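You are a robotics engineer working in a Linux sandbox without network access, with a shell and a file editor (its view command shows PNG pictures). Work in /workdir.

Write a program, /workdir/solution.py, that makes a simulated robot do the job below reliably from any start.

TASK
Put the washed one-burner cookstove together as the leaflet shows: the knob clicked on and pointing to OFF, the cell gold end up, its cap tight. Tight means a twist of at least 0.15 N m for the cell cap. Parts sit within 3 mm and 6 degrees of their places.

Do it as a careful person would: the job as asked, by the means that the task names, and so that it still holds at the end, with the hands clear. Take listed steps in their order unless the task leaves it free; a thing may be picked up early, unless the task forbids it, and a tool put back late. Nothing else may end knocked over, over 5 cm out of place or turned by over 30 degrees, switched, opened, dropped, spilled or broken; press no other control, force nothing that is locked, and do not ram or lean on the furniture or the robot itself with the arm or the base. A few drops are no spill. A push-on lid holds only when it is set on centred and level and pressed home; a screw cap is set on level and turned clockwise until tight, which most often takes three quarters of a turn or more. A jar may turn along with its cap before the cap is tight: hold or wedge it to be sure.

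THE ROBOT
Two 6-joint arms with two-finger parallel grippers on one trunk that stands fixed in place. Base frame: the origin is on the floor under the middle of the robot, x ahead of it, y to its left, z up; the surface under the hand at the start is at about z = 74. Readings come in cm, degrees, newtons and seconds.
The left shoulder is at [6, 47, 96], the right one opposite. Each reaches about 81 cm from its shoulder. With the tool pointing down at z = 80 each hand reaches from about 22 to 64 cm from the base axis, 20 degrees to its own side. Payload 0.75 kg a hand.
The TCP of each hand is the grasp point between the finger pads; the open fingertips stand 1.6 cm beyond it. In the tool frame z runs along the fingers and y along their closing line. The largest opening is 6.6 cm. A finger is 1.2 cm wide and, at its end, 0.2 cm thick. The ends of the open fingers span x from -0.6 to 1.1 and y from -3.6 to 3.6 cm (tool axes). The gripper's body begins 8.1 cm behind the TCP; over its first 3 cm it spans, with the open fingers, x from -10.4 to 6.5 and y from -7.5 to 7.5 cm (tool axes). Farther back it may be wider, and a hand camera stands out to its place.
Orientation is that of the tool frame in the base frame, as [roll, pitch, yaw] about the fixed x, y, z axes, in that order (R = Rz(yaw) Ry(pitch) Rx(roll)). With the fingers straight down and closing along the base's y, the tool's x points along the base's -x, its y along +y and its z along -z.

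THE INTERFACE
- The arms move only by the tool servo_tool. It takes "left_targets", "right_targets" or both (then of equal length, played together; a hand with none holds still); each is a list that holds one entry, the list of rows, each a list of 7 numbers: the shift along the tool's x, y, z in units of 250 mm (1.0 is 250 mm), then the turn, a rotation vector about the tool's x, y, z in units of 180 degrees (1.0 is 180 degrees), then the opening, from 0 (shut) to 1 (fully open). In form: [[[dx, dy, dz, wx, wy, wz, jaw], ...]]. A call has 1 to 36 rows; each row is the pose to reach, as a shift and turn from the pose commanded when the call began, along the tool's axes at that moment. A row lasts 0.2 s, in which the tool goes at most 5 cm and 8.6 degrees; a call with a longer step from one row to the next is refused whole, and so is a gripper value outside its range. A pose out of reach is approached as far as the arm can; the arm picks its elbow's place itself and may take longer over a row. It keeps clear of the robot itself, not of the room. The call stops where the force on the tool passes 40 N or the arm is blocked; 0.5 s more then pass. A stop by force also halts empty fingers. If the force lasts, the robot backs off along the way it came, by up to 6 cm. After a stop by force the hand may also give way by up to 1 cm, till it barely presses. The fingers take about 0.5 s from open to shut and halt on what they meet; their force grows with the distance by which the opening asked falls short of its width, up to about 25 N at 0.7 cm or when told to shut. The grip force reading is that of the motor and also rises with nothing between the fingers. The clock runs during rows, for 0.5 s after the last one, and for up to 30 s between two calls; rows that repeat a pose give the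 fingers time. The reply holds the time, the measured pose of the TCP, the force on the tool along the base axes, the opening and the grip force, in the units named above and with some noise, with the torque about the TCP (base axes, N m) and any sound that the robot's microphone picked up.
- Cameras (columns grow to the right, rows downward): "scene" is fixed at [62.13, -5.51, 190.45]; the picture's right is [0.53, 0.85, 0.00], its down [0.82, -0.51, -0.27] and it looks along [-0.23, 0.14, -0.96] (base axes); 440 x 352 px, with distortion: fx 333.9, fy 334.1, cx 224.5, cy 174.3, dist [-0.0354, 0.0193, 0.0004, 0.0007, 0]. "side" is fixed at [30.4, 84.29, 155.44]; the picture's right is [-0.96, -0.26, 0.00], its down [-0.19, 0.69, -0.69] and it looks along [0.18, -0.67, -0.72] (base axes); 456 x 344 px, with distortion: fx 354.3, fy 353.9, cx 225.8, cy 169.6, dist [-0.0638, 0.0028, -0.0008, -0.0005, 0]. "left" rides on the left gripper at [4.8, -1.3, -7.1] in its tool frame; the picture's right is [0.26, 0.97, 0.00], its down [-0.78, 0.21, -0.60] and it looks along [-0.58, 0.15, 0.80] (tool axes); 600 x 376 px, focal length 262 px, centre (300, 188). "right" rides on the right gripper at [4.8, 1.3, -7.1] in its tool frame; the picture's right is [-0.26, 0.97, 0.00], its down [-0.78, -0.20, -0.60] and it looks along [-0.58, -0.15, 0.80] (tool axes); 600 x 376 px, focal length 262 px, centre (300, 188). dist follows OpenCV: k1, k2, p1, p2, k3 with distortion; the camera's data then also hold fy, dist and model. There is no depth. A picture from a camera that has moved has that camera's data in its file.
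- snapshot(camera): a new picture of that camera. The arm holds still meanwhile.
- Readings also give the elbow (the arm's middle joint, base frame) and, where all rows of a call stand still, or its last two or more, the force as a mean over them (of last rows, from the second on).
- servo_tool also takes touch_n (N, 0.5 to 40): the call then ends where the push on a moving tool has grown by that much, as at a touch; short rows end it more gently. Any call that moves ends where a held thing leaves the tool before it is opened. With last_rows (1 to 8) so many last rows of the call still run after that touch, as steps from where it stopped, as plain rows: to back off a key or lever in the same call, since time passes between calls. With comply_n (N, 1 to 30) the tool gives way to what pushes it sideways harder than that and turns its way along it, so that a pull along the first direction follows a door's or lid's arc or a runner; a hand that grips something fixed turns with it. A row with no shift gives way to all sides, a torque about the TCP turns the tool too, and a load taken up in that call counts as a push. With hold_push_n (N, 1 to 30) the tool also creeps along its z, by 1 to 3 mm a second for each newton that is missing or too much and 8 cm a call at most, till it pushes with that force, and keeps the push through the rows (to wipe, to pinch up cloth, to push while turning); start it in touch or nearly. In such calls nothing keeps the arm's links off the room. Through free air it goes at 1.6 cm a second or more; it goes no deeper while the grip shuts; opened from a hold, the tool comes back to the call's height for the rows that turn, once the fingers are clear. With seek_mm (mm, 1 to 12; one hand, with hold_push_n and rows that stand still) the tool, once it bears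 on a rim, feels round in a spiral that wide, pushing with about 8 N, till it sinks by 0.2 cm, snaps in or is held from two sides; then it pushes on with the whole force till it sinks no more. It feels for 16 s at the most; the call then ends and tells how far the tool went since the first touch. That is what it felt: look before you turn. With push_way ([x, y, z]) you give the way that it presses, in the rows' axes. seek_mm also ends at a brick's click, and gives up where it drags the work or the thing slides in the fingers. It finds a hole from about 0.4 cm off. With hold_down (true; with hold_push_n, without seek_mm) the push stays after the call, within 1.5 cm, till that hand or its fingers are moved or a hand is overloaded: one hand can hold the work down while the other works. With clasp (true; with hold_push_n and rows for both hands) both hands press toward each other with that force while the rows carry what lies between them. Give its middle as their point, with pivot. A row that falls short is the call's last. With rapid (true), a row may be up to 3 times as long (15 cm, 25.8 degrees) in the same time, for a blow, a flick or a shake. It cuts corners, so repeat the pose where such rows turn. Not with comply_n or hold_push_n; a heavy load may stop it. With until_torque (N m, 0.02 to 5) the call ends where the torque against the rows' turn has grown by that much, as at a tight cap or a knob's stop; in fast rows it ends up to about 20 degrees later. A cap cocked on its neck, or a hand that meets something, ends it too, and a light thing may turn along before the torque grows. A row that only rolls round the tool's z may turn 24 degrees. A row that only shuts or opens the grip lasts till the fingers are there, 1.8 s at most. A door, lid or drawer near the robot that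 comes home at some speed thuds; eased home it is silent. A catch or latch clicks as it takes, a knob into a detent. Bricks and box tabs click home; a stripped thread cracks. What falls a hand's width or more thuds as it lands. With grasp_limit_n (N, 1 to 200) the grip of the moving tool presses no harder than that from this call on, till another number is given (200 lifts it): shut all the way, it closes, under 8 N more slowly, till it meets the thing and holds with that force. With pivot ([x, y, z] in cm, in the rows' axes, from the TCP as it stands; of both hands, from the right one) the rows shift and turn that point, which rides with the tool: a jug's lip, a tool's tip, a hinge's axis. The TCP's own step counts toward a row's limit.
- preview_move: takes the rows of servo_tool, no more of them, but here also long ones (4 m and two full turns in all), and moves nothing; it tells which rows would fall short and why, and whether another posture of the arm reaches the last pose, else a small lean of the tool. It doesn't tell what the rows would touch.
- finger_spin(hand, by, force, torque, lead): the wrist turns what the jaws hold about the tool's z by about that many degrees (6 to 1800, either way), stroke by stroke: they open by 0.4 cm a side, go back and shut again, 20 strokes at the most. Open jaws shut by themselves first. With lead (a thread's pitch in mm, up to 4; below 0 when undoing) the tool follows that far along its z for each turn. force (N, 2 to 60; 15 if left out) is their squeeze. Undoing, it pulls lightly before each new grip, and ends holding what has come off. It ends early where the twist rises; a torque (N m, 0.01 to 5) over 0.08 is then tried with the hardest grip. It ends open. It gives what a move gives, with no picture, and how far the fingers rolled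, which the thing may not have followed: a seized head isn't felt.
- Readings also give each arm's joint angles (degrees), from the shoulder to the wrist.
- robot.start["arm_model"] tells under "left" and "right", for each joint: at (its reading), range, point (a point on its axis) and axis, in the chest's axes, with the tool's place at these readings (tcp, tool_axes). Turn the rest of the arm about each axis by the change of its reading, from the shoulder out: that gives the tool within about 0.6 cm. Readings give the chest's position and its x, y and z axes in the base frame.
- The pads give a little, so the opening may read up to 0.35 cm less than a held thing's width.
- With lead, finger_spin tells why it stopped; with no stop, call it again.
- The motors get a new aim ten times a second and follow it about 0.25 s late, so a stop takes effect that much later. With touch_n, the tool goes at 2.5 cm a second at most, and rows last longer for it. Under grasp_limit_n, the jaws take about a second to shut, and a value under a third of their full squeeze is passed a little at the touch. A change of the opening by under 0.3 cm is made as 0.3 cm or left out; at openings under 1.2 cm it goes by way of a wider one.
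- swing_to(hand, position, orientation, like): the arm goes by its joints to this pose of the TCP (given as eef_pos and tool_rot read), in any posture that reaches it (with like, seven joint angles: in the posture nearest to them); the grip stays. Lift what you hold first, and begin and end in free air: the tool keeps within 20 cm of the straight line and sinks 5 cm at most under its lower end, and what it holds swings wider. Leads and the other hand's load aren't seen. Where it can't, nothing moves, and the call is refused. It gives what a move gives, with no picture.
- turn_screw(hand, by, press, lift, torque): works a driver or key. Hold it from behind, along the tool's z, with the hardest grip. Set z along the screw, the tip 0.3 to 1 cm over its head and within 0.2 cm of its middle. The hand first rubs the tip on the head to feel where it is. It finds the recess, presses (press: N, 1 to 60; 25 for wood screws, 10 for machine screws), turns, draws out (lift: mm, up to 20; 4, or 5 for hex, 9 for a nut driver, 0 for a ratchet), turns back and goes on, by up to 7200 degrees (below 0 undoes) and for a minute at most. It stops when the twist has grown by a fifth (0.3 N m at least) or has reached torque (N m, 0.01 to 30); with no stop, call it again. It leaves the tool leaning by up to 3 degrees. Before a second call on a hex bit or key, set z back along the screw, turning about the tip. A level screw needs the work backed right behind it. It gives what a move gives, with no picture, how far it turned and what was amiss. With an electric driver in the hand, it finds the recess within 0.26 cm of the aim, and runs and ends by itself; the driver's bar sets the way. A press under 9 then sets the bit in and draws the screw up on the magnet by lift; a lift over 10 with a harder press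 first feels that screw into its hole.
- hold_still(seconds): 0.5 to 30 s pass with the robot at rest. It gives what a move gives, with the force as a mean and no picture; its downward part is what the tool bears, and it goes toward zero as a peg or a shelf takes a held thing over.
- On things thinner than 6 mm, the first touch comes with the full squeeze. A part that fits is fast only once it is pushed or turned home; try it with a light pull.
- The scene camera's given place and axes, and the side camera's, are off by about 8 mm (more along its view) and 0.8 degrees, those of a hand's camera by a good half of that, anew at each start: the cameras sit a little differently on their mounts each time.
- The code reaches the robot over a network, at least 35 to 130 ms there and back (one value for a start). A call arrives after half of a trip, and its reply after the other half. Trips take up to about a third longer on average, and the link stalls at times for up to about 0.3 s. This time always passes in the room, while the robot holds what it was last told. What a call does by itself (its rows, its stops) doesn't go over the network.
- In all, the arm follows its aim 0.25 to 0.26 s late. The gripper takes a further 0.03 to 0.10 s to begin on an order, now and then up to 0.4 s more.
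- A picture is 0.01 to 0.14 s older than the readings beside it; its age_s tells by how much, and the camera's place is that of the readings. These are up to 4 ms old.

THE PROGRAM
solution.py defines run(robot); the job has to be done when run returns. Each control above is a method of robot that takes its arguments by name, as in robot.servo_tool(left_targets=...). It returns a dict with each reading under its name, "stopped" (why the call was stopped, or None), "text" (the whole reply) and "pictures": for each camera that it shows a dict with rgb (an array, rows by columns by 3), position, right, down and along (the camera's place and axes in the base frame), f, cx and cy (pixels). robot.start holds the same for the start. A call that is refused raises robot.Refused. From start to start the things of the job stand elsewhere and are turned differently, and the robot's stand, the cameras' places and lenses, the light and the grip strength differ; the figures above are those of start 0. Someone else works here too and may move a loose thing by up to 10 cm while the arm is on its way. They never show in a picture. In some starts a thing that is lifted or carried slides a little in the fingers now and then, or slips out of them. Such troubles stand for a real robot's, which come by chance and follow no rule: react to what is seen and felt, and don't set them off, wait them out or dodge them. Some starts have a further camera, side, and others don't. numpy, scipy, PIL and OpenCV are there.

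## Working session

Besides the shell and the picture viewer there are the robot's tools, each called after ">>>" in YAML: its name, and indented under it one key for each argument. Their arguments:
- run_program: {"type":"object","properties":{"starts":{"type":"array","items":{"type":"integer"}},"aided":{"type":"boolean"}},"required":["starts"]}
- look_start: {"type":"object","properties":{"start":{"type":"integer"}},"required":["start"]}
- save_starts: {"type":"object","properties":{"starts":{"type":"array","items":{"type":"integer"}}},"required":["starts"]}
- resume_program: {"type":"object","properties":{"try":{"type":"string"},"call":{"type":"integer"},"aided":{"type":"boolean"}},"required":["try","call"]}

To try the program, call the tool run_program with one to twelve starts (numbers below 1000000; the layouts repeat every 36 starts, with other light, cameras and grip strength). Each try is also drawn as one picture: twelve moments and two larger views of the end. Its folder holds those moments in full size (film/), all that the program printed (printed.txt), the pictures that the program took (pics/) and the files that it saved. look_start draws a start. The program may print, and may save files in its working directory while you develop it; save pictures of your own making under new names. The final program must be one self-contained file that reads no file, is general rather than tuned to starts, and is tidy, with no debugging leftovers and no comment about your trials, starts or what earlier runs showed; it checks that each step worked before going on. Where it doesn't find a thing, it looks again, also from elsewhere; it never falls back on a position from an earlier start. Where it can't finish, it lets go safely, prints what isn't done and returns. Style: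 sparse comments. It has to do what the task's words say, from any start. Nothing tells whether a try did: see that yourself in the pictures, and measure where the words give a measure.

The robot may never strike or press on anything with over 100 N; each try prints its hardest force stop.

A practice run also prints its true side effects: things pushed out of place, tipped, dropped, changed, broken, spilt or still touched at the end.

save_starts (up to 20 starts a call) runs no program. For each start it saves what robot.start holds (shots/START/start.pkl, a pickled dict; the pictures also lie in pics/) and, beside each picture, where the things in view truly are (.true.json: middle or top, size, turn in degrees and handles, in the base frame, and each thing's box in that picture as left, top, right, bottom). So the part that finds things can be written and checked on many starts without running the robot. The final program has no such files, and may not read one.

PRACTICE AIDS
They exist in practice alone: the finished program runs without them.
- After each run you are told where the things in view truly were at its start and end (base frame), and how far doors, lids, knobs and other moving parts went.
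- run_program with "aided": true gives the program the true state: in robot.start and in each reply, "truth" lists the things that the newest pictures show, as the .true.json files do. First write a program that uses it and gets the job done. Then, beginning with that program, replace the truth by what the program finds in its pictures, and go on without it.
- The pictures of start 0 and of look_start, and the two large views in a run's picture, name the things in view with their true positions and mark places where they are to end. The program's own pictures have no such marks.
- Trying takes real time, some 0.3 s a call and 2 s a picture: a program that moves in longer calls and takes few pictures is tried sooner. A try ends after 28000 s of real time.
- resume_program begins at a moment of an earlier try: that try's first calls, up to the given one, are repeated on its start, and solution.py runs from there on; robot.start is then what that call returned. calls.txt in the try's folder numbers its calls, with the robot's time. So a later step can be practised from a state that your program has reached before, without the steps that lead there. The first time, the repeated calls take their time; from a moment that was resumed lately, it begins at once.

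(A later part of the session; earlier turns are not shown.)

```bash
cd /workdir && sed -n 560,1060p solution.py
```

```text
        return np.array(self.reply[f'{self.name}_{what}'], float)

    def forward(self, q):
        base = turn(Z, q[0])
        forearm = base @ turn(Y, q[1] + q[2])
        R = forearm @ turn(Z, q[3]) @ turn(Y, q[4]) @ turn(Z, q[5])
        upper = base @ turn(Y, q[1] + ELBOW_SET)
        return pose(self.shoulder + UPPER_ARM * upper[:, 2] + FOREARM * forearm[:, 2] + HAND * R[:, 2], R)

    def joints(self, T):
        wrist = T[:3, 3] - HAND * T[:3, 2] - self.shoulder
        span, slope, waist = np.linalg.norm(wrist), heading((wrist[2], np.hypot(*wrist[:2]))), heading(wrist)
        up, down = (np.degrees(np.arccos(np.clip((a * a + span * span - b * b) / (2 * a * span), -1, 1)))
                    for a, b in ((UPPER_ARM, FOREARM), (FOREARM, UPPER_ARM)))
        W = (turn(Z, waist) @ turn(Y, slope + down)).T @ T[:3, :3]
        return np.array([waist, slope - up - ELBOW_SET, up + down + ELBOW_SET, heading(W[:, 2]),
                         heading((W[2, 2], np.hypot(*W[:2, 2]))), heading((-W[2, 0], W[2, 1]))])

    def pose(self, q=None, error=None):
        q, error = self.q if q is None else q, self.error if error is None else error
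        return pose(error[:3]) @ self.forward(q + error[6:12] + error[12:]) @ pose(R=turn(error[3:6], 1))

    def posture(self, T):
        error = self.error
        return self.joints(pose(-error[:3]) @ T @ pose(R=turn(error[3:6], -1))) - error[6:12] - error[12:]

    def camera_slopes(self):
        here = self.pose() @ self.mount
        return np.stack([offset(self.pose(error=self.error + .01 * e) @ self.mount, here) / .01 for e in np.eye(18)], 1)

    def camera_doubt(self):
        J = self.camera_slopes()
        return J @ self.doubt @ J.T + give(.02, .06)

    def learn(self, camera):
        """Takes in where a fit has found this arm's camera to be."""
        gain = self.doubt @ self.camera_slopes().T @ camera.knowledge
        self.doubt = self.doubt - gain @ (self.camera_doubt() - camera.doubt) @ gain.T
        for _ in range(2):
            self.error = self.error + gain @ offset(camera.thing.T, self.pose() @ self.mount)
        self.carry_load()

    def fingers(self, T):
        return [Body('finger', FINGERS[side], T @ pose(Y * side * self.width / 2)) for side in FINGERS]

    def find_mount(self):
        """How the camera sits on the hand, from where it sees the fingers."""
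        view, fingers = View(self.robot.start['pictures'][self.name]), self.fingers(pose())
        view.T = pose((4.8, -1.27 * self.side, -7.1), (inv(self.read) @ view.T)[:3, :3])
        starts = [pose(np.multiply(way, (.7, .6, .9))) @ view.T for way in itertools.product((-1, 0, 1), repeat=3)]
        best_fit(starts, give((.45, .4, .6), .3), view, [(view, f) for f in fingers], fingers, (28, 20, 12, 6, 3, 2, 2))
        return view.T

    def view(self):
        view = View(self.robot.snapshot(camera=self.name)['pictures'][self.name])
        view.T, view.riders = self.pose() @ self.mount, self.fingers(inv(self.mount))
        return view

    def reaches(self, T, spare=0):
        q = self.posture(T)
        return (q > LOWEST + spare).all() and (q < HIGHEST - spare).all()

    def holds(self, part):
        return self.jaw == 0 and max(part.width - .5, .08) < self.width < part.width + .35

    def send(self, orders, **options):
        for first in range(0, len(orders), 36):
            steps = [inv(self.ordered) @ T for T in orders[first:first + 36]]
            rows = [[*(T[:3, 3] / 25).tolist(), *(turn_vector(T[:3, :3]) / 180).tolist(), float(self.jaw / OPENING)]
                    for T in steps]
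            self.note(self.robot.servo_tool(**{f'{self.name}_targets': [rows]}, **options))
            self.ordered = orders[first + len(rows) - 1]
            if self.reply['stopped'] or 'out of reach' in self.reply['text']:
                self.other.note(self.reply)
                for arm in (self, self.other):
                    arm.ordered, arm.out_of_step = arm.read, True
                raise Setback(self.reply['stopped'] or 'the arm came to the end of its reach')

    def drag(self, q, rising):
        """How far each joint's order has to run ahead of it, against its friction and the arm's weight."""
        upper, forearm = np.sin(np.radians([q[1] + ELBOW_SET, q[1] + q[2]]))
        weight = np.array([0, upper + .45 * forearm, .36 * forearm, 0, 0, 0])
        return np.where(rising, self.friction[1] - .65 * weight, self.friction[0] - 1.95 * weight)

    def follow(self, postures, **options):
        lead, last, orders = self.joints(self.ordered) - self.q, self.q, []
        for q in postures:
            moving = np.abs(q - last) > .03
            wanted = np.where(moving, self.drag(q, q > last), lead)
            lead = lead + np.clip(wanted - lead, -1.2, 1.2)
            last = np.where(moving, q, last)
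            orders.append(self.forward(np.clip(q + lead, *self.ends)))
        self.send(orders, **options)

    def sweep(self, *postures, pace=1.):
        """Goes by the joints through these postures, easing in and out."""
        knots = np.array([self.q, *postures])
        fine = np.vstack([np.linspace(a, b, 8, endpoint=False) for a, b in zip(knots, knots[1:])] + [knots[-1]])
        poses = [self.forward(q) for q in fine]
        steps = np.array([offset(b, a) for a, b in zip(poses, poses[1:])])
        rows = np.r_[0, np.cumsum(np.max([np.linalg.norm(steps[:, :3], axis=1) / 3.6, np.linalg.norm(steps[:, 3:], axis=1) / 6.5,
                                          np.abs(np.diff(fine, axis=0)).max(1) / 10], axis=0))] / pace
        speed = np.convolve(np.ones(int(rows[-1]) + 1), np.ones(3))
        at = np.cumsum(speed) / speed.sum() * rows[-1]
        self.follow(np.stack([np.interp(at, rows, column) for column in fine.T], 1))

    def glide(self, T, step=.5):
        """Goes straight, at about step cm a row, and ends slowly."""
        start, first = self.pose(), self.q
        way = offset(T, start)
        rows = int(max(np.linalg.norm(way[:3]), np.linalg.norm(way[3:]) / 4) / step) + 1
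        speed = np.convolve(np.ones(rows), (2, 2, 1))
        self.follow([self.posture(nudged(start, way * s)) for s in np.cumsum(speed) / speed.sum()])
        rising = self.q > first
        surprise = self.joints(self.ordered) - self.q - self.drag(self.q, rising)
        self.friction[rising.astype(int), range(6)] += np.clip(surprise, -.6, .6) * .4 * (abs(self.q - first) > .3)

    def trim(self, point, goal, within):
        """Brings a point that rides with the tool to its goal; the last bit is left to the wrist, which sticks least."""
        R = self.pose()[:3, :3]
        for _ in range(6):
            here = carry(self.pose(), point)
            miss = goal - here
            if abs(miss[2]) > .2 or np.hypot(*miss[:2]) > .35:
                self.glide(pose(goal - R @ point, R))
            elif np.hypot(*miss[:2]) > within:
                wrist = np.eye(6)[3:5]
                slopes = np.stack([carry(self.pose(self.q + w), point) - here for w in wrist], 1)[:2]
                change = np.linalg.solve(slopes.T @ slopes + .005 * np.eye(2), slopes.T @ miss[:2]) @ wrist
                order = self.joints(self.ordered)
                slack = self.q + self.drag(self.q, change > 0) - order
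                change += slack * (slack * change > 0) * (abs(change) > .1)
                self.send([self.forward(order + s * change) for s in (.4, .7, .9)])
            else:
                return

    def lower(self, goal):
        """Lowers the load toward a pose till it bears on something; gives how high over that pose it stays."""
        height, stalls = self.load.T[2, 3] - goal[2, 3], 0
        while stalls < (2 if height > .3 else 1) and height > -.6:
            step = np.clip(height + .3, .5, .7) + .2 * stalls
            self.glide(raised(goal, height - step) @ inv(self.grip), step=.25)
            before, height = height, self.load.T[2, 3] - goal[2, 3]
            stalls = stalls + 1 if before - height < step - .35 else 0
        self.relax()
        return height

    def press(self, depth):
        """Bears down harder, by about 10 N for each cm, giving way sideways."""
        shift = np.r_[.012 * self.reading('wrist_force')[:2], -depth]
        self.send([pose(shift * s) @ self.ordered for s in np.arange(1, 9) / 8])

    def relax(self):
        """Orders the pose in which the hand stays where it is and pushes nothing."""
        order, rest = self.joints(self.ordered), self.q + (self.drag(self.q, True) + self.drag(self.q, False)) / 2
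        self.send([self.forward(q) for q in np.linspace(order, rest, 4)[1:]])

    def twist(self, centre, degrees):
        """Turns clockwise about a vertical axis, bearing down lightly; gives the torque that is left then (N m)."""
        start = self.pose()
        self.follow([self.posture(raised(turned_about(start, centre, turn(Z, -degrees * s)), -.2 * s))
                     for s in np.linspace(0, 1, int(abs(degrees) / 7) + 2)[1:]])
        return -self.reading('moment') @ self.read[:3, 2]

    def set_jaw(self, width, **options):
        self.jaw = min(width, OPENING)
        self.send([self.ordered] * 3, **options)

    def fall_in_step(self):
        """After a stop the ordered pose is only roughly known; a swing on the spot sets it anew."""
        if self.out_of_step:
            try:
                T = self.read
                self.note(self.robot.swing_to(hand=self.name, position=self.reading('eef_pos').tolist(),
                                              orientation=self.reading('tool_rot').tolist(),
                                              like=self.reading('joint angles').tolist()))
                self.ordered, self.out_of_step = T, bool(self.reply['stopped'])
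            except self.robot.Refused:
                pass


# ---------------------------------------------------------------- finding things

SEEN = .36
NEAR, WIDE = (10, 5, 3, 2), (24, 14, 8, 5, 3, 2)
TILTS = 0, 11, 25, 60, 90, 125, 155, 180
STANDING, LEANING, ANY_WAY, FAINT = ((0,), .7), ((0, 25), .66), (TILTS, .5), (TILTS, .42)
REVERSED = {'knob': pose(R=turn(Z, 180)), 'cell': pose(3.67 * Z, turn(X, 180))}
GRID = np.stack(np.meshgrid(np.arange(10, 90, .5), np.arange(-70, 78, .5), indexing='ij'), -1)
KERNEL = np.stack(np.meshgrid(*[np.arange(-50, 50.1, .5)] * 2, indexing='ij'), -1)


def grown(mask):
    return cv2.dilate(mask.astype(np.uint8), np.ones((3, 3))) > 0


class Survey:
    """Where a view shows a material that the known bodies don't account for, and how far it sees."""

    def __init__(self, view, bodies):
        self.view = view
        pixels = np.stack(np.meshgrid(*(np.arange(0, n, 2.) for n in view.size)), -1)
        depth, material, owner = (a.reshape(pixels.shape[:2]) for a in cast(
            view.fingers() + bodies, view.T[:3, 3], view.rays(pixels.reshape(-1, 2))))
        blind = (owner >= 0) & (owner < len(view.riders)) | (material == OTHER) & bool(bodies)
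        self.depth = np.where(grown(blind), 0, depth)
        tone, plain = tones(view.rgb[::2, ::2]), np.isin(material, (WOOD, BENCH, STEEL))
        if plain.sum() > 500:
            tone -= np.median(tone[plain] - TONE[material[plain]], axis=0)
        else:
            tone -= np.median(tone[tone[..., 0] > np.percentile(tone[..., 0], 35)], axis=0) - TONE[OTHER]
        odds = {m: (1 + (((tone - TONE[m]) / SPREAD[m]) ** 2).sum(-1) / 10) ** -8 / SPREAD[m].prod()
                for m in (DARK, STEEL, WOOD, STAIN, BENCH, BRASS, RED, BLUE)}
        total = sum(odds.values())
        self.likeness = {m: chance / total * ~grown(material == m) for m, chance in odds.items()}

    def sample(self, points, materials):
        pixels, away = self.view.project(points), np.linalg.norm(points - self.view.T[:3, 3], axis=-1)
        column, row = np.moveaxis(np.clip(pixels + 1, 0, self.view.size - 1).astype(int) // 2, -1, 0)
        weight = self.view.shows(pixels) * (self.depth[row, column] > away - .3) * 30 / np.maximum(away, 20)
        return sum(self.likeness[m][row, column] for m in materials) * weight, weight


def shares(surveys, materials, heights, *masks):
    """For each mask laid on each place of the grid, the share of it that looks like these materials."""
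    points = np.dstack([GRID, np.broadcast_to(heights, GRID.shape[:2])])
    like, seen = np.sum([s.sample(points, materials) for s in surveys], axis=0)
    return [cv2.filter2D(like, -1, mask / mask.sum(), borderType=cv2.BORDER_CONSTANT)
            / (cv2.filter2D(seen, -1, mask / mask.sum(), borderType=cv2.BORDER_CONSTANT) + .08) for mask in masks]


def peaks(score, count, least):
    score = score.copy()
    for _ in range(count):
        at = np.unravel_index(score.argmax(), score.shape)
        if score[at] < least:
            return
        yield at
        score[np.linalg.norm(GRID - GRID[at], axis=-1) < 3] = 0


def dullness(cell, views):
    """How far the end of the cell that should be gold falls short of that colour."""
    points = carry(cell.T, cell.solids[1].circle(.9, 4.5, 12)[0])
    yellowness = [tones(view.colours(view.project(points)[None]))[..., 2] for view in views]
    return max(0, .23 - np.percentile(yellowness, 85))


class Scene:
    """Where everything is thought to be."""

    def __init__(self):
        self.board, self.stove = Body('board', BOARD), Body('stove', STOVE)
        self.bench, self.leaflet = Body('bench', WORKBENCH), Body('leaflet', LEAFLET)
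        self.stand = Body('stand', ROBOT_STAND, pose())
        self.parts = parts_in_order()
        self.support = next(part for part in self.parts if part.name == 'pan support')

    def bodies(self, *without):
        return [b for b in (self.board, self.stove, self.bench, self.leaflet, self.stand, *self.parts)
                if b.T is not None and b not in without]

    def set_board(self, T):
        self.board.T = self.bench.T = self.leaflet.T = T
        self.stove.T = T @ STOVE_ON_BOARD

    def find_board(self, view):
        surveys, top, best = [Survey(view, [])], BENCH_Z + BOARD_THICKNESS, (0, None)
        for yaw in range(-20, 21, 4):
            x, y = np.moveaxis(KERNEL @ turn(Z, yaw)[:2, :2], -1, 0)
            outside = np.maximum(abs(x) - 16.5, abs(y) - 41)
            stove = np.maximum(abs(x - 1) - 14, abs(y) - 12.5)
            inner, outer = shares(surveys, [WOOD], top, (abs(outside + 3) < 3) & (stove > 4), abs(outside - 2) < 2)
            steel, beside = shares(surveys, [STEEL], top + STOVE_HEIGHT, stove < 0, abs(stove - 1.5) < 1.5)
            score = inner - outer + (steel - beside) / 2
            for at in peaks(score, 1, max(best[0], .5)):
                best = score[at], pose((*GRID[at], top), turn(Z, yaw))
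        if best[0]:
            self.set_board(best[1])
            for reaches in ((5,), (3, 2)):
                fit([(view, self.board)], [Free(self.board, give((1, 1, .001), (.001, .001, 3)))], self.bodies(), reaches)
                self.set_board(self.board.T)
        return best[0] > 0

    def take_bearings(self, arm, view):
        """The first fit of a hand's camera, which may be far off what its arm reads."""
        starts = [nudged(arm.pose(), np.r_[0, 0, 0, 4 * axis]) @ arm.mount for axis in (0 * Z, X, Y, Z, -X, -Y, -Z)]
        quality, camera = best_fit(starts, arm.camera_doubt(), view, [(view, self.board), (view, self.stove)],
                                   self.bodies(), (24, 16, 8, 4, 2))
        if quality > .45:
            arm.learn(camera)
        return quality > .45

    def seat(self, part):
        return raised(self.stove.T @ part.seat, -min(part.sunk, part.travel))

    def ground(self, places):
        """The height of the stove, board or bench at these places."""
        points = np.concatenate([places, 0 * places[..., :1]], -1)
        x, y, _ = np.moveaxis(carry(inv(self.board.T), points), -1, 0)
        u, v, _ = np.moveaxis(carry(inv(self.stove.T), points), -1, 0)
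        return (BENCH_Z + BOARD_THICKNESS * ((abs(x) < 16.5) & (abs(y) < 41))
                + STOVE_HEIGHT * ((abs(u + 4) < 14) & (abs(v) < 12.5)))

    def place_camera(self, arm, view):
        """Fits the view to the stove, the parts on it and the board, and tells how well. The stove may have slid."""
        fitted = [(part, inv(self.stove.T) @ part.T) for part in self.parts if part.fitted]
        pairs = [(view, body) for body in (self.board, self.stove, *(part for part, _ in fitted))]
        doubt, expected, fingers, bodies = arm.camera_doubt(), view.T, view.riders, self.bodies(arm.load)
        if arm.load:
            view.riders = fingers + [Body('load', arm.load.solids, inv(arm.mount) @ arm.grip)]
        J = np.vstack([Outline(*pair, bodies).slopes(view.T[:3, 3]) for pair in pairs])
        wide = np.clip(3 * np.sqrt(((J @ doubt) * J).sum(1).max(initial=0)), 16, 45)
        trials = []
        for reaches in ((9, 5, 3), (wide, wide / 2, 8, 5, 3)):
            view.T = expected
            trials.append((agreement(fit(pairs, [Free(view, doubt * (1 + 3 * len(trials)))], bodies, reaches)), view.T))
            if trials[-1][0] > .7:
                break
        view.T = expected
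        frees = [Free(view, doubt), Free(self.stove, give((.04, .04, .001), (.001, .001, .1)))]
        frees += [Free(part, give(.04, (.4, .4, 2))) for part, _ in fitted]
        view.T = winner(trials)[1]
        quality = agreement(fit(pairs, frees, bodies, (3, 2)))
        if quality > .35:
            arm.learn(frees[0])
        else:
            view.T, self.stove.T = expected, frees[1].prior
        for part, on_stove in fitted:
            part.T = self.stove.T @ on_stove
        view.riders = fingers
        return quality

    def refit(self, part, views, doubt, reaches):
        """Fits a part to the views; tells how well it agrees with them."""
        quality = agreement(fit([(view, part) for view in views], [Free(part, doubt)], self.bodies(), reaches))
        buried = -self.board.distance(carry(part.T, part.corners)).min()
        return quality - .2 * max(0, buried - .3) - (dullness(part, views) if part.name == 'cell' else 0)

    def confirm(self, part, views, expected, doubt, wide, rivals=()):
        """Takes a part to be near its expected pose, unless a wider search or a rival pose does clearly better."""
        trials = []
        for part.T, spread, reaches, favour in ((expected, doubt, NEAR, .08), (part.T, wide, WIDE, 0),
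                                                *((T, wide, NEAR, 0) for T in (expected, *rivals))):
            quality = self.refit(part, views, spread, reaches)
            trials.append((quality + favour, quality, part.T))
        _, quality, part.T = winner(trials)
        return quality

    def place_load(self, arm, view):
        """Finds how a part lies in the fingers, between which it can slide and swivel."""
        part, tool = arm.load, arm.pose()
        lever = part.T[:3, 3] - carry(tool, TIP - .5 * Z)
        quality = self.confirm(part, [view], part.T, give(.05, (.4, .8, .4), tool[:3, :3], lever),
                               give((.4, .05, .4), (3, 8, 3), tool[:3, :3], lever))
        arm.grip = inv(tool) @ part.T
        return quality

    def set_down(self, part, views, reaches=(3, 2, 2)):
        """Fits a loose part so that it rests on something, and squarely if it seems nearly so."""
        up = part.T[:3, 2]
        square = min((Z, -Z, unit(up * (1, 1, 0) + 1e-6 * X)), key=lambda way: angle(up, way))
        slant = 4 if angle(up, square) > (7 if square[2] else 12) else .05
        if slant < 1:
            part.T = turned_about(part.T, part.middle(), turn_onto(up, square))
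        corners, eye = carry(part.T, part.corners), part.middle() + 200 * Z
        rays, foot = unit(corners - eye), corners[corners[:, 2].argmin()]
        gaps = np.r_[eye[2] + cast(self.bodies(part), eye, rays)[0] * rays[:, 2], BENCH_Z] - foot[2]
        lever = part.T[:3, 3] - foot
        part.T = raised(part.T, gaps[np.abs(gaps).argmin()])
        return self.refit(part, views, give((.4, .4, .02), (slant, slant, 5), lever=lever), reaches)

    def settle(self, part, views, *searches):
        """Fits a loose part where it is, and also freely with each of these searches; keeps the best."""
        start = part.T
        trials = [(self.set_down(part, views, (8, 5, 3, 2)) + .03, part.T)]
        for reaches in searches:
            part.T = start
            trials.append((self.refit(part, views, self.vague(part), reaches) - .15, part.T))
            trials.append((self.set_down(part, views), part.T))
        if part.name in REVERSED:
            part.T = winner(trials)[1] @ REVERSED[part.name]
            trials.append((self.set_down(part, views), part.T))
        quality, part.T = winner(trials)
        return quality

    def check_seat(self, part, views):
        """Finds out whether a part that was put on its seat sits there; tells how well it is seen."""
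        seat = self.seat(part)
        seat = seat @ pose(R=turn(Z, heading((inv(seat) @ part.T)[:3, 0])))
        sides = [turn(Z, way) @ X for way in range(0, 360, 45) if part.radius > 5]
        perched = [turned_about(seat, seat[:3, 3] + .8 * part.radius * out, turn(np.cross(Z, out), 7 * part.depth))
                   for out in sides]
        quality = self.confirm(part, views, seat, give((.2, .2, .01), (.05, .05, 3)),
                               give(.4, 25 / part.radius, lever=part.T[:3, 3] - part.middle()), perched)
        part.fitted = quality > SEEN and self.judge_seat(part)
        return quality

    def askew(self, part):
        return wrap(heading((inv(self.seat(part)) @ part.T)[:3, 0]), part.period) if part.period else 0

    def judge_seat(self, part):
        seat = self.seat(part)
        off = inv(seat) @ part.T
        shift = carry(off, Z * part.height / 2) - Z * part.height / 2
        part.fitted = (np.hypot(*shift[:2]) < .24 and abs(shift[2] + .3) < .6 and angle(off[:3, 2], Z) < 5
                       and abs(self.askew(part)) < 4)
        if part.fitted:
            part.T = seat @ pose(shift * (1, 1, 0), turn(Z, heading(off[:3, 0])))
        return part.fitted

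    def hemmed_in(self, part):
        """Whether a part lies in or against the ring of the loose pan support, where it would catch on the prongs."""
        support = self.support
        return (part is not support and support.T is not None and not support.fitted
                and np.hypot(*(part.middle() - support.middle())[:2]) < support.radius + part.radius + 1.2)

    def spots(self, part, surveys):
        """The places that have the colour and about the size of a part."""
        r = np.linalg.norm(KERNEL, axis=-1)
        inner, outer, height = part.patch
        like, around = shares(surveys, part.materials, self.ground(GRID) + height,
                              (r >= inner) & (r <= outer), abs(r - part.radius - 1.9) < .7)
        return [GRID[at] for at in peaks(like - around, 6, .2)]

    def laid(self, part, place, R):
        low = (part.corners @ R.T)[:, 2].min()
        return pose((*place - R[:2, 2] * part.height / 2, self.ground(place) - low), R)

    def guess(self, part, place, surveys, tilts):
        """The best pose of a part near a place, and how well it agrees with the pictures."""
        point = np.r_[place, self.ground(place) + part.patch[2]] + part.patch[1] * np.array([X, Y, -X, -Y])
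        surveys = sorted(surveys, key=lambda s: -s.sample(point, part.materials)[1].sum())[:3]
        views, finals = [s.view for s in surveys], []
        for tilt in tilts:
            trials = []
            ways = range(0, 360, 360 if tilt % 180 == 0 else 90 if tilt * part.radius < 75 else 45)
            for way, spin in itertools.product(ways, np.linspace(0, part.period, 6 if part.period else 1, endpoint=False)):
                part.T = self.laid(part, place, turn(turn(Z, way) @ X, tilt) @ turn(Z, spin))
                trials.append((self.refit(part, views[:2], self.vague(part), (8, 4)), part.T))
            for _, part.T in sorted(trials, key=lambda trial: -trial[0])[:2]:
                quality = self.settle(part, views, (5, 3, 2))
                finals.append((quality + self.credit(part, views), quality, part.T))
        part.T = None
        return winner(finals)[1:]

    def credit(self, part, views):
        """What speaks for a pose among others with much the same outline: more edges explained, and resting squarely."""
        edges = sum(Outline(view, part, self.bodies(), True).evidence() for view in views)
        return edges / 250 + .06 * np.exp(-(wrap(angle(part.T[:3, 2], Z), 90) / 4) ** 2) + .01 * part.T[2, 2]

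    def vague(self, part):
        return give(1, np.array([50, 50, 120]) / part.radius, lever=part.T[:3, 3] - part.middle())

    def with_its_kind(self, T, part):
        """A hint between parts that look alike: those of the burner dry on the side where their stands are."""
        return (carry(inv(self.board.T), T[:3, 3])[1] > 0) == (not part.seat[:2, 3].any())

    def find_parts(self, views, wanted, stages=(ANY_WAY,), hunch=()):
        """Looks for the wanted parts in the views; a stage gives the tilts to try and the agreement to ask for."""
        for tilts, enough in stages:
            missing = [part for part in wanted if part.T is None]
            if not missing:
                break
            surveys = [Survey(view, self.bodies()) for view in views]
            guesses = [(*self.guess(part, place, surveys, tilts), part)
                       for part in missing for place in (*self.spots(part, surveys), *hunch)]
            for quality, T, part in sorted(guesses, key=lambda guess: -guess[0] - .1 * self.with_its_kind(*guess[1:])):
                middle = carry(T, Z * part.height / 2)
                taken = any(p.T is not None and p.materials & part.materials and np.hypot(*(p.middle() - middle)[:2]) < 2.5
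                            for p in missing)
                if part.T is None and quality > enough and not taken:
                    part.T = T


# ---------------------------------------------------------------- planning

def box_points(*spans, gap=1.4):
    axes = [np.linspace(a, b, int(np.ceil((b - a) / gap)) + 1) for a, b in spans]
    return np.array([p for p in itertools.product(*axes) if any(v in span for v, span in zip(p, spans))])


def hand_points(side, jaw):
    """Points on the hand, and the room that each of them needs."""
    blade = np.array([np.linspace(a, b, 12) for a, b in zip(*np.split(FINGERS[1][0].corners, 2))]).reshape(-1, 3)
    one = np.vstack([blade, FINGER_ROOT]) + Y * jaw / 2
    points = np.vstack([one, one * (1, -1, 1), HAND_BODY, HAND_CAMERA * (1, -side, 1)])
    return points, np.interp(-points[:, 2], (-1.6, 6), (.05, .75))


FINGER_ROOT = box_points((-2.6, 3), (.6, 3), (-6.4, -5))
HAND_CAMERA = box_points((4.2, 6.4), (.4, 2.4), (-8.8, -6.8))
HAND_BODY = np.vstack([box_points((-2.6, 2.6), (-7.5, 7.5), (-10.6, -7.9)),
                       box_points((-10.4, -5), (-2.4, 2.4), (-14, -10.1)),
                       box_points((-4.5, 3), (-3, 3), (-22, -12), gap=2.6)])
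STANDOFF = 3.5
HOVER = 1.3
SHORT = .35
SLACK = .25
PLAY = 1.5
REGRIP_COST = 8.
```

```bash
cd /workdir && sed -n 1060,1340p solution.py
```

```text
REGRIP_COST = 8.


def leaning(way, tilt):
    return turn(Z, way) @ turn(Y, -tilt) @ DOWN


def backed(T, distance):
    return T @ pose(-distance * Z)


def jaw_for(part):
    return min(part.width + PLAY, OPENING)


def droop(part):
    return part.radius / 2


def pinch(part, tilt):
    R = leaning(0, tilt)
    tip = (.35 * R[0, 2] - 4.5 * (part.name == 'pan support'), 0, part.tips + .5 * abs(R[0, 2]))
    return pose(tip - R @ TIP, R)


def holds(part):
    """The ways to take a part: how awkward each is, and the tool's pose in the part's frame."""
    if part.name == 'drip dish':
        turns = [leaning(0, 33) @ turn(Z, spin) for spin in (90, -90)]
        return [(0, pose((-6.52, 0, part.tips) - R @ TIP, R)) for R in turns]
    tilts = (0, 6, 12, 18, 24, 30, 35, 40, 45, -10, -20, -30, -40, -50, -60)
    ways = [((tilt / 22) ** 2, pinch(part, tilt)) for tilt in tilts]
    if part.name == 'knob':
        ways += [(cost, pose(R=turn(Z, 180)) @ hold) for cost, hold in ways]
    return ways


class Planner:
    """Chooses hands, grips and ways that are in reach and clear of the scene."""

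    def __init__(self, scene, arms):
        self.scene, self.arms, self.failed_grips = scene, arms, []

    def room(self, arm, T, jaw, without=None, loaded=False):
        points, needs = hand_points(arm.side, jaw)
        if loaded:
            points = np.vstack([points, carry(arm.grip, arm.load.corners)])
            needs = np.r_[needs, np.zeros(len(points) - len(needs))]
        points = carry(T, points)
        return min((body.distance(points) - needs).min() for body in self.scene.bodies(without))

    def strain(self, arm, T, slack=0):
        q = arm.posture(T)
        spare = np.minimum(q - LOWEST, HIGHEST - q)
        if spare.min() < -10 * slack:
            return np.inf
        failures = sum(np.linalg.norm(offset(T, grip) / np.repeat((3, 20), 3)) < 1 for grip in self.failed_grips)
        return ((np.clip(1 - spare / 16, 0, 1) ** 2).sum() * 3 + max(0, 38 - q[2]) / 3 + (q[3] / 60) ** 2 + (q[5] / 130) ** 2
                + (max(0, angle(T[:3, 2], -Z) - 40) / 8) ** 2 + bool(arm.load) * abs(q[5] - arm.q[5]) / 200 + 2 * failures)

    def best_turn(self, arm, part, T, hold, lift, slack=0):
        """Of the poses that hold a part at T in this way, the easiest: its cost and the tool's pose."""
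        options = []
        for spin in range(0, 360, part.period or 15):
            tool = T @ pose(R=turn(Z, spin)) @ hold
            if tool[2, 2] < -.3 and arm.reaches(tool, -10 * slack):
                poses = tool, raised(tool, lift), backed(tool, STANDOFF)
                options.append((max(self.strain(arm, T, slack) for T in poses), tool))
        best = np.inf, None
        for strain, tool in sorted(options, key=lambda option: option[0]):
            if strain >= best[0]:
                break
            room = self.room(arm, tool, jaw_for(part), part)
            if room > -slack:
                wide = min(self.room(arm, raised(backed(tool, back), up), jaw_for(part) + .6, part)
                           for back, up in ((.7, 0), (STANDOFF, 0), (STANDOFF, 2), (STANDOFF, 4)))
                cost = strain + 5 * max(0, .5 - wide)
                if wide > -.25 - slack and cost < best[0]:
                    best = cost, tool
        return best

    def landing(self, arm, part, goal, hold, depth, slack=0):
        """How the arm best sets a held part on a goal: the cost and the part's pose. The dish may land edge first."""
        out, options = unit(hold[:3, 2] * (1, 1, 0)), [(np.inf, None)]
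        for tilt in (0, 4, 7, 10, 12, 14) if part.name == 'drip dish' else (0,):
            tipped = turned_about(hold, -6.2 * out, turn(np.cross(out, Z), tilt))
            cost, tool = self.best_turn(arm, part, raised(goal, SHORT), tipped, depth + HOVER - SHORT, slack)
            if tool is not None:
                options.append((cost + tilt / 4, raised(tool, -SHORT) @ inv(hold)))
        return cheapest(options)

    def first_landing(self, arm, targets):
        for target, slack in itertools.product(targets, (0, 2 * SLACK)):
            _, goal = self.landing(arm, arm.load, target[0], inv(arm.grip), target[1], slack)
            if goal is not None:
                return target, goal
        raise Setback('it lies badly in the fingers')

    def rests(self, part):
        """Where a part can be put down to be taken anew, by either hand, and how deep it goes in there."""
        if part.name == 'drip dish':
            return []
        if part.name == 'pan support':
            return [(self.scene.seat(part) @ pose(R=turn(Z, yaw)), part.depth) for yaw in (30, 45, 60)]
        yaws = OFF + np.array((0, -40, 40, -140, 140) if part.period else (0,))
        poses = [self.scene.stove.T @ pose((-14.8, y, 0), turn(Z, yaw)) for y in (-2.2, 1) for yaw in yaws]
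        others = self.scene.bodies(part, self.scene.stove)
        return [(T, 0) for T in poses if all(b.distance(carry(T, part.corners)).min() > .6 for b in others)]

    def route(self, part, T, slack):
        """The cost of getting a part from T to its seat, and the first move on that route."""
        ways = [(arm, hold) for arm in self.arms for _, hold in holds(part)]
        awkward = np.array([cost for _ in self.arms for cost, _ in holds(part)])
        taking = [self.best_turn(arm, part, T, hold, part.lift, slack) for arm, hold in ways]
        take = awkward + [cost for cost, _ in taking]
        put = np.array([self.landing(arm, part, self.scene.seat(part), hold, part.depth)[0] for arm, hold in ways])
        options = [((take + put).min(), (take + put).argmin(), None)]
        if options[0][0] > REGRIP_COST:
            for rest, depth in self.rests(part):
                there = np.array([self.best_turn(arm, part, rest, hold, depth + HOVER)[0] if useful else np.inf
                                  for (arm, hold), useful in zip(ways, np.isfinite(np.minimum(take, put)))])
                options.append(((take + there).min() + (there + awkward + put).min() + REGRIP_COST,
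                                (take + there).argmin(), (rest, depth)))
        cost, k, rest = cheapest(options)
        return cost, ways[k][0], taking[k][1], rest

    def move(self, part):
        """The next move of a part: the arm, the tool's pose to take it, the grip that results, and the part's rest,
        or None for its seat. Where room is short the hand comes askew, and the closing fingers square the part up."""
        pinched, righting = carry(part.T, Z * (part.tips + .5)), unit(np.cross(part.T[:3, 2], Z))
        part.width = part.waist
        for (skew, slack), axis in itertools.product(((12, 0), (20, SLACK)), (0 * Z, Z, -Z, righting / 2)):
            squared = turned_about(part.T, pinched, turn(axis, skew))
            cost, arm, tool, rest = self.route(part, squared, slack)
            if np.isfinite(cost):
                return arm, tool, inv(tool) @ squared, rest
        return self.roll(part)

    def clearings(self, part):
        places = ((-9, 0), (-28, 28, 48)) if part.radius < 5 else ((-4, 5), (53, 60, 67))
        points = carry(self.scene.board.T, list(itertools.product(*places, (0,))))
        gaps = [body.distance(points, 15.) for body in self.scene.bodies(part, self.scene.board, self.scene.bench)]
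        return points[np.min(gaps, axis=0) > part.radius + 3, :2]

    def clear_away(self, part):
        """A move that takes a part to an open place."""
        options = [(np.inf, None)]
        for arm, (awkward, hold) in itertools.product(self.arms, holds(part)):
            cost, tool = self.best_turn(arm, part, part.T, hold, part.lift)
            for place in self.clearings(part) if tool is not None else ():
                rest = self.scene.laid(part, place, np.eye(3))
                landing = self.best_turn(arm, part, rest, hold, HOVER)[0]
                options.append((awkward + cost + landing, (arm, tool, inv(hold), (rest, 0))))
        move = cheapest(options)[1]
        if move is None:
            raise Lost('no grip in reach takes it')
        return move

    def roll(self, part):
        """A move that takes an overturned part by its rim and sets it in the open, as near upright as it can."""
        part.width, places, options = 2 * part.radius, self.clearings(part), []
        for arm, spin, tilt in itertools.product(self.arms, range(0, part.period or 1, 90), range(-175, 180, 10)):
            hold = pose(R=turn(Z, spin)) @ pinch(part, tilt)
            cost, tool = self.best_turn(arm, part, part.T, hold, part.lift)
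            if tool is not None and part.width < OPENING:
                for place, way, lean in itertools.product(places, range(0, 360, 30), (-45, 0, 45, 55)):
                    rest = self.scene.laid(part, place, leaning(way, lean) @ hold[:3, :3].T)
                    gain = angle(part.T[:3, 2], Z) - angle(rest[:3, 2], Z)
                    if gain > -10:
                        options.append((cost + self.strain(arm, rest @ hold) - gain / 2, arm, tool, hold, rest))
        for cost, arm, tool, hold, rest in sorted(options, key=lambda option: option[0]):
            if np.isfinite(cost) and np.isfinite(self.best_turn(arm, part, rest, hold, HOVER)[0]):
                return arm, tool, inv(hold), (rest, 0)
        raise Lost('no grip in reach takes it')

    def upright_grip(self, part):
        """The arm and the tool's pose that take a part most nearly from above."""
        options = [(4 * awkward + cost, arm, tool) for arm in self.arms for awkward, hold in holds(part)
                   for cost, tool in [self.best_turn(arm, part, part.T, hold, 0)]]
        cost, arm, tool = cheapest(options)
        if np.isinf(cost):
            raise Setback('it is out of reach')
        return arm, tool

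    def stroke(self, part):
        """The arm and the tool's pose from which a part can be turned far clockwise, and by how many degrees."""
        options = []
        for arm, (awkward, hold) in itertools.product(self.arms, holds(part)[:5]):
            tools = [part.T @ pose(R=turn(Z, -spin)) @ hold for spin in range(0, 360, 10)]
            strains = [max(self.strain(arm, T), self.strain(arm, backed(T, STANDOFF))) for T in tools]
            free = [np.isfinite(strain) and self.room(arm, T, jaw_for(part), part) > 0 for T, strain in zip(tools, strains)]
            for first in range(36):
                span = 10 * ((free[first:] + free[:first] + [False]).index(False) - 1)
                options.append((span - 60 * awkward - 10 * min(strains), arm, tools[first], span))
        _, arm, tool, span = winner(options)
        if span < 30:
            raise Setback('it is out of reach')
        return arm, tool, span

    def lifted(self, arm, T, height):
        """The posture with the TCP at least that high, drawn in as far as its reach asks."""
        T = raised(T, max(0, height - T[2, 3]))
        wrist = backed(T, HAND)[:3, 3] - arm.shoulder - arm.error[:3]
        excess = max(0, np.hypot(*wrist[:2]) - np.sqrt(59.3 ** 2 - wrist[2] ** 2))
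        return np.clip(arm.posture(pose(-excess * unit(wrist * (1, 1, 0))) @ T), LOWEST, HIGHEST)

    def leeway(self, arm, knots):
        """How much more room than it needs the hand has on its way through these postures."""
        poses = [arm.pose(q) for a, b in zip([arm.q] + knots, knots)
                 for q in np.linspace(a, b, int(np.abs((b - a) * (1, 1, 1, .4, .4, .3)).max() / 1.5) + 2)]
        rooms = np.array([self.room(arm, T, max(arm.jaw, arm.width), arm.load, bool(arm.load)) for T in poses])
        gone = np.r_[0, np.cumsum([np.linalg.norm(b[:2, 3] - a[:2, 3]) for a, b in zip(poses, poses[1:])])]
        return (rooms - np.minimum(1.6, np.minimum(rooms[0] + .25 * gone, rooms[-1] + .25 * (gone[-1] - gone)) - .3)).min()

    def way(self, arm, goal):
        """Postures that lead to the goal over whatever stands between; a load goes no higher than it has to."""
        start, spare = arm.pose(), droop(arm.load) if arm.load else 0
        low = min(start[2, 3], goal[2, 3])
        levels = np.arange(low + 2, max(low + 8, 104), 2.5)

        def knots(heights, more=0):
            return [self.lifted(arm, T, height + more) for T, height in zip((start, goal), heights)] + [arm.posture(goal)]

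        def first_clear(choices):
            options = []
            for heights in choices:
                options.append((self.leeway(arm, knots(heights)), heights))
                if options[-1][0] > 0:
                    break
            return winner(options)[1]

        heights = first_clear([(), *zip(levels, levels)])
        if arm.load and heights:
            heights = first_clear([(level, heights[1] + more) for level in levels[levels < heights[0]] for more in (0, 2.5)]
                                  + [heights])
        return knots(heights, spare)

    def viewpoint(self, arm, point, distance, way):
        """A pose from which the camera sees a point between the fingers, looking about that way."""
        options = []
        for swerve, tilt in itertools.product(range(-60, 61, 20), (-20, -10, 0, 10, 20, 30)):
            R = leaning(way + swerve, tilt)
            T = pose(point - R @ (TIP + unit(TIP - arm.mount[:3, 3]) * distance), R)
            options.append((self.strain(arm, T) + (swerve / 25) ** 2 + (tilt / 15 + .4) ** 2, T))
        for cost, T in sorted(options, key=lambda option: option[0]):
            if np.isfinite(cost) and self.room(arm, T, OPENING) > 1.2:
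                return T


# ---------------------------------------------------------------- the job

# Places on the left half of the board to look at, and the way to look.
ROUND = (((-10, 4), -40), ((-12, 22), -80), ((-12, 34), -80), ((-6, 42), -40), ((-12, 32), 0), ((-6, 20), 0), ((0, 22), -40))
ASIDE = [0 * Z, 0 * Z, *(turn(Z, way) @ X * (.11 + way / 6000) for way in range(0, 720, 100))]
TIGHT = .28


class Job:
    def __init__(self, robot):
        self.robot, self.scene = robot, Scene()
        self.arms = left, right = Arm(robot, 'left'), Arm(robot, 'right')
        left.other, right.other = right, left
        self.planner = Planner(self.scene, self.arms)
        self.last_seen, self.origin = {}, None

    def park(self, arm):
        home = pose((33, 44 * arm.side, 103), leaning(-6 * arm.side, 0))
        if np.linalg.norm(offset(home, arm.pose())[:3]) > 6:
            arm.sweep(*self.planner.way(arm, home))

    def travel(self, arm, T):
        self.park(arm.other)
        arm.sweep(*self.planner.way(arm, T), pace=.7 if arm.load else 1)
        arm.fall_in_step()
        arm.set_jaw(arm.jaw)

    def overview(self):
        return View(self.robot.snapshot(camera='scene')['pictures']['scene'])

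    def look(self, arm):
        view = arm.view()
```

```bash
cd /workdir && sed -n 1340,1615p solution.py
```

```text
        view = arm.view()
        if arm.load:
            self.scene.place_load(arm, view)
        self.scene.place_camera(arm, view)
        return view

    def look_at(self, arm, point, distance, way):
        T = self.planner.viewpoint(arm, point, distance, way)
        if T is None:
            return []
        arm.jaw = OPENING
        self.travel(arm, T)
        return [self.look(arm)]

    def look_twice(self, arm, point, distance):
        way = heading(point - arm.shoulder)
        return self.look_at(arm, point, distance, way - 35) + self.look_at(arm, point, distance, way + 35)

    def survey(self, stove):
        scene = self.scene
        if stove.T is None:
            if not scene.find_board(self.overview()):
                self.withdraw(stove)
                raise Setback('it is not in sight')
            for arm in self.arms:
                scene.take_bearings(arm, arm.view())
        scene.find_parts(self.look_round(), scene.parts, (STANDING, LEANING, ANY_WAY))

    def look_round(self):
        views = []
        for arm in self.arms:
            for (x, y), way in ROUND:
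                views += self.look_at(arm, carry(self.scene.board.T, (x, y * arm.side, 1)), 19, way * arm.side)
        return views

    def forget(self, part):
        self.last_seen[part], part.T, part.fitted = part.middle(), None, False

    def search(self, part):
        """Looks for a part where it was last, then wherever the scene camera shows its like, then all round."""
        scene, views = self.scene, []

        def found_near(place):
            point = np.r_[place, scene.ground(place) + 1]
            for arm in sorted(self.arms, key=lambda arm: np.linalg.norm(point - arm.shoulder)):
                new = self.look_twice(arm, point, 15)
                if new:
                    views.extend(new)
                    scene.find_parts(views, [part], hunch=[place])
                    break
            return part.T is not None

        if part in self.last_seen and found_near(self.last_seen[part][:2]):
            return
        for arm in self.arms:
            self.park(arm)
        if any(found_near(place) for place in scene.spots(part, [Survey(self.overview(), scene.bodies())])[:3]):
            return
        scene.find_parts(views + self.look_round(), [part], (FAINT,))
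        if part.T is None:
            raise Setback('it is nowhere to be seen')

    def grasp(self, arm, part, tool):
        """Closes the fingers on a part after a last close look; gives the tool's pose that it then aimed at."""
        hold = inv(part.T) @ tool
        self.planner.failed_grips.append(tool)
        arm.jaw = min(jaw_for(part) + .6, OPENING)
        self.travel(arm, backed(tool, STANDOFF))
        view = self.look(arm)
        if not part.fitted:
            before = part.T
            if self.scene.settle(part, [view], NEAR, WIDE) < SEEN:
                part.T = before
                raise Lost('it is not where it was seen')
            near = arm.reaches(part.T @ hold, -6) and abs(arm.posture(part.T @ hold) - arm.q).max() < 60
            if not near or self.planner.room(arm, part.T @ hold, jaw_for(part), part) < -SLACK - .05:
                raise Setback('it needs another grip')
        tool, arm.jaw = part.T @ hold, jaw_for(part)
        for gap, within in ((1.9, .12), (0, .18)):
            arm.glide(backed(tool, gap))
            arm.trim(TIP, carry(backed(tool, gap), TIP), within)
        if np.linalg.norm(carry(arm.pose(), TIP) - carry(tool, TIP)) > .5:
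            raise Lost('the fingers met something on their way')
        arm.set_jaw(0)
        if not arm.holds(part):
            raise Lost('the fingers did not close on it')
        self.planner.failed_grips.pop()
        return tool

    def take(self, arm, part, tool, grip):
        """Takes a part up; tells whether it has stayed put in the fingers."""
        tool = self.grasp(arm, part, tool)
        self.origin, arm.load, arm.grip = part.T, part, inv(arm.pose()) @ tool @ grip
        arm.grip[1, 3] = grip[1, 3]
        pinched = carry(inv(arm.grip), TIP)
        arm.glide(raised(arm.pose(), part.lift), step=.6)
        arm.heard_snap = arm.other.heard_snap = False
        self.look(arm)
        return np.linalg.norm(carry(arm.grip, pinched) - TIP) < .7

    def bring(self, arm, targets):
        """Carries the load over the first target that it can land on; gives that, and its pose there on the stove."""
        part, planner = arm.load, self.planner
        for height in (droop(part) * (part.radius > 5), 0, 0):
            target, goal = planner.first_landing(arm, targets)
            on_stove, grip, hover = inv(self.scene.stove.T) @ goal, arm.grip, raised(goal, target[1] + HOVER) @ inv(arm.grip)
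            self.travel(arm, arm.pose(planner.lifted(arm, hover, hover[2, 3] + height)) if height else hover)
            self.look(arm)
            if not height and np.linalg.norm(offset(arm.grip, grip)[3:]) < 4:
                break
        return target, on_stove

    def put(self, arm, rest):
        """Sets the load on a rest or, with none, on its seat, a little aside where it catches; tells if it went in."""
        scene, part = self.scene, arm.load
        seat = scene.seat(part), part.depth
        target, on_stove = self.bring(arm, (rest or seat, *self.planner.rests(part), (self.origin, 0)))
        depth = target[1]
        for aside in ASIDE:
            arm.glide(raised(scene.stove.T @ pose(aside) @ on_stove, depth + .35) @ inv(arm.grip), step=.3)
            self.look(arm)
            goal = scene.stove.T @ pose(aside) @ on_stove
            if np.linalg.norm(offset(goal, part.T)[3:]) > 2.5:
                arm.glide(raised(goal, depth + .35) @ inv(arm.grip), step=.3)
            arm.trim(arm.grip[:3, 3], goal[:3, 3] + (depth + .3) * Z, .06 if depth else .3)
            if arm.lower(goal) < max(.45, .6 * depth) or not depth:
                break
        else:
            arm.glide(raised(arm.pose(), part.lift))
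            return False
        self.let_go(arm)
        if angle(target[0][:3, 2], Z) > 5:
            self.forget(part)
        elif (self.inspect(arm, part) if target is seat else scene.settle(part, [self.look(arm)], NEAR, WIDE)) < SEEN:
            raise Lost('it did not stay where it was put')
        return True

    def inspect(self, arm, part):
        """Looks whether a part sits on its seat, in doubt from two more sides; tells how well it is seen."""
        views = [self.look(arm)]
        quality = self.scene.check_seat(part, views)
        if not part.fitted:
            quality = self.scene.check_seat(part, views + self.look_twice(arm, part.middle(), 6 + part.radius))
        return quality

    def let_go(self, arm):
        arm.load = None
        arm.set_jaw(arm.jaw or arm.width + PLAY)
        arm.glide(backed(arm.pose(), STANDOFF), step=.6)

    def move(self, part, plan):
        arm, rest = next((arm for arm in self.arms if arm.load), None), None
        if arm is None:
            if self.scene.hemmed_in(part):
                self.persist(self.set_aside, self.scene.support, 3)
            arm, tool, grip, rest = plan(part)
            if not self.take(arm, part, tool, grip):
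                rest = self.origin, 0
        if not self.put(arm, rest):
            self.put(arm, (self.origin, 0))
            raise Lost('it does not go into its seat')

    def set_aside(self, part):
        self.withdraw(part)
        if part.T is None:
            self.search(part)
        self.move(part, self.planner.clear_away)

    def snapped(self):
        return any(arm.heard_snap for arm in self.arms)

    def click_on(self, knob):
        """Points the knob to OFF and presses it, harder step by step; tells whether it snapped on."""
        arm, tool = self.planner.upright_grip(knob)
        self.grasp(arm, knob, tool)
        for _ in range(4):
            seen = self.scene.check_seat(knob, [self.look(arm)]) > SEEN
            askew = np.clip(self.scene.askew(knob), -6, 6)
            if not seen or abs(askew) < 1 or self.snapped():
                break
            arm.glide(turned_about(arm.pose(), knob.T[:3, 3], turn(Z, -askew)))
        arm.glide(raised(arm.pose(), -.4))
        for depth in (.7, .6, .5, .4, .4, .4, .4, .4):
            if not self.snapped():
                arm.press(depth)
        arm.relax()
        knob.sunk = knob.travel * self.snapped()
        self.let_go(arm)
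        self.inspect(arm, knob)
        knob.fitted = self.snapped()
        return knob.fitted

    def screw_down(self, cap):
        """Turns the cap stroke by stroke; tells whether it ends tight from the very start of a stroke."""
        twists, cocked = [], False
        while cap.sunk < 2 * cap.travel and not cocked:
            arm, tool, span = self.planner.stroke(cap)
            self.grasp(arm, cap, tool)
            on_seat, width, turned, grown = inv(self.scene.seat(cap)) @ cap.T, arm.width, 0, 0
            while turned < span and grown < TIGHT and arm.width > width - .25:
                step = min(span - turned, 5 if grown > .1 else 13)
                twists.append(arm.twist(cap.T[:3, 3], step))
                turned, grown = turned + step, twists[-1] - min(np.median(twists), .08)
                cap.sunk += THREAD_PITCH * step / 360
                cap.T = self.scene.seat(cap) @ on_seat
            cocked = grown >= TIGHT and cap.sunk < THREAD_PITCH / 3
            if cocked:
                arm.twist(cap.T[:3, 3], -turned)
            arm.relax()
            self.let_go(arm)
            if grown >= TIGHT and turned <= 40 and not cocked:
                return True
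        cap.fitted, cap.sunk = False, 0
        return False

    def install(self, part):
        fasten = {'knob': self.click_on, 'cap': self.screw_down}.get(part.name)
        for _ in range(4):
            if part.T is None:
                self.search(part)
                self.scene.judge_seat(part)
            if not part.fitted:
                self.move(part, self.planner.move)
            if part.fitted and (not fasten or fasten(part)):
                return
        raise Setback('it does not sit right')

    def recover(self, part, lost):
        """Gets the hands clear after a setback, with the part if it is still held."""
        for arm in self.arms:
            if arm.load and not arm.holds(arm.load):
                arm.load, lost = None, True
        if lost and part.T is not None and not part.sunk:
            self.forget(part)
        for arm in self.arms:
            if arm.pose()[2, 3] < 95:
                if arm.load:
                    arm.glide(raised(arm.pose(), part.lift))
                else:
                    self.let_go(arm)
            arm.fall_in_step()

    def withdraw(self, part):
        """Puts back what is still held and takes the hands away."""
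        for arm in self.arms:
            if arm.load:
                self.put(arm, (self.origin, 0))
        for arm in self.arms:
            self.park(arm)

    def persist(self, step, part, tries):
        """Takes a step till it succeeds or the tries are spent."""
        setback = None
        for _ in range(tries):
            try:
                if setback:
                    self.recover(part, isinstance(setback, Lost))
                step(part)
                return True
            except (Setback, self.robot.Refused) as why:
                print(f'{part.name}: {why}')
                setback = why
        return False

    def assemble(self):
        undone = list(self.scene.parts)
        if self.persist(self.survey, self.scene.stove, 4):
            while undone and self.persist(self.install, undone[0], 8):
                del undone[0]
        self.persist(self.withdraw, undone[0] if undone else self.scene.stove, 3)
        faults = [part.name for part in self.scene.parts if part in undone or abs(self.scene.askew(part)) > 6]
        print('Not done: ' + ', '.join(faults) if faults else 'The stove is put together.')


def run(robot):
    Job(robot).assemble()
```

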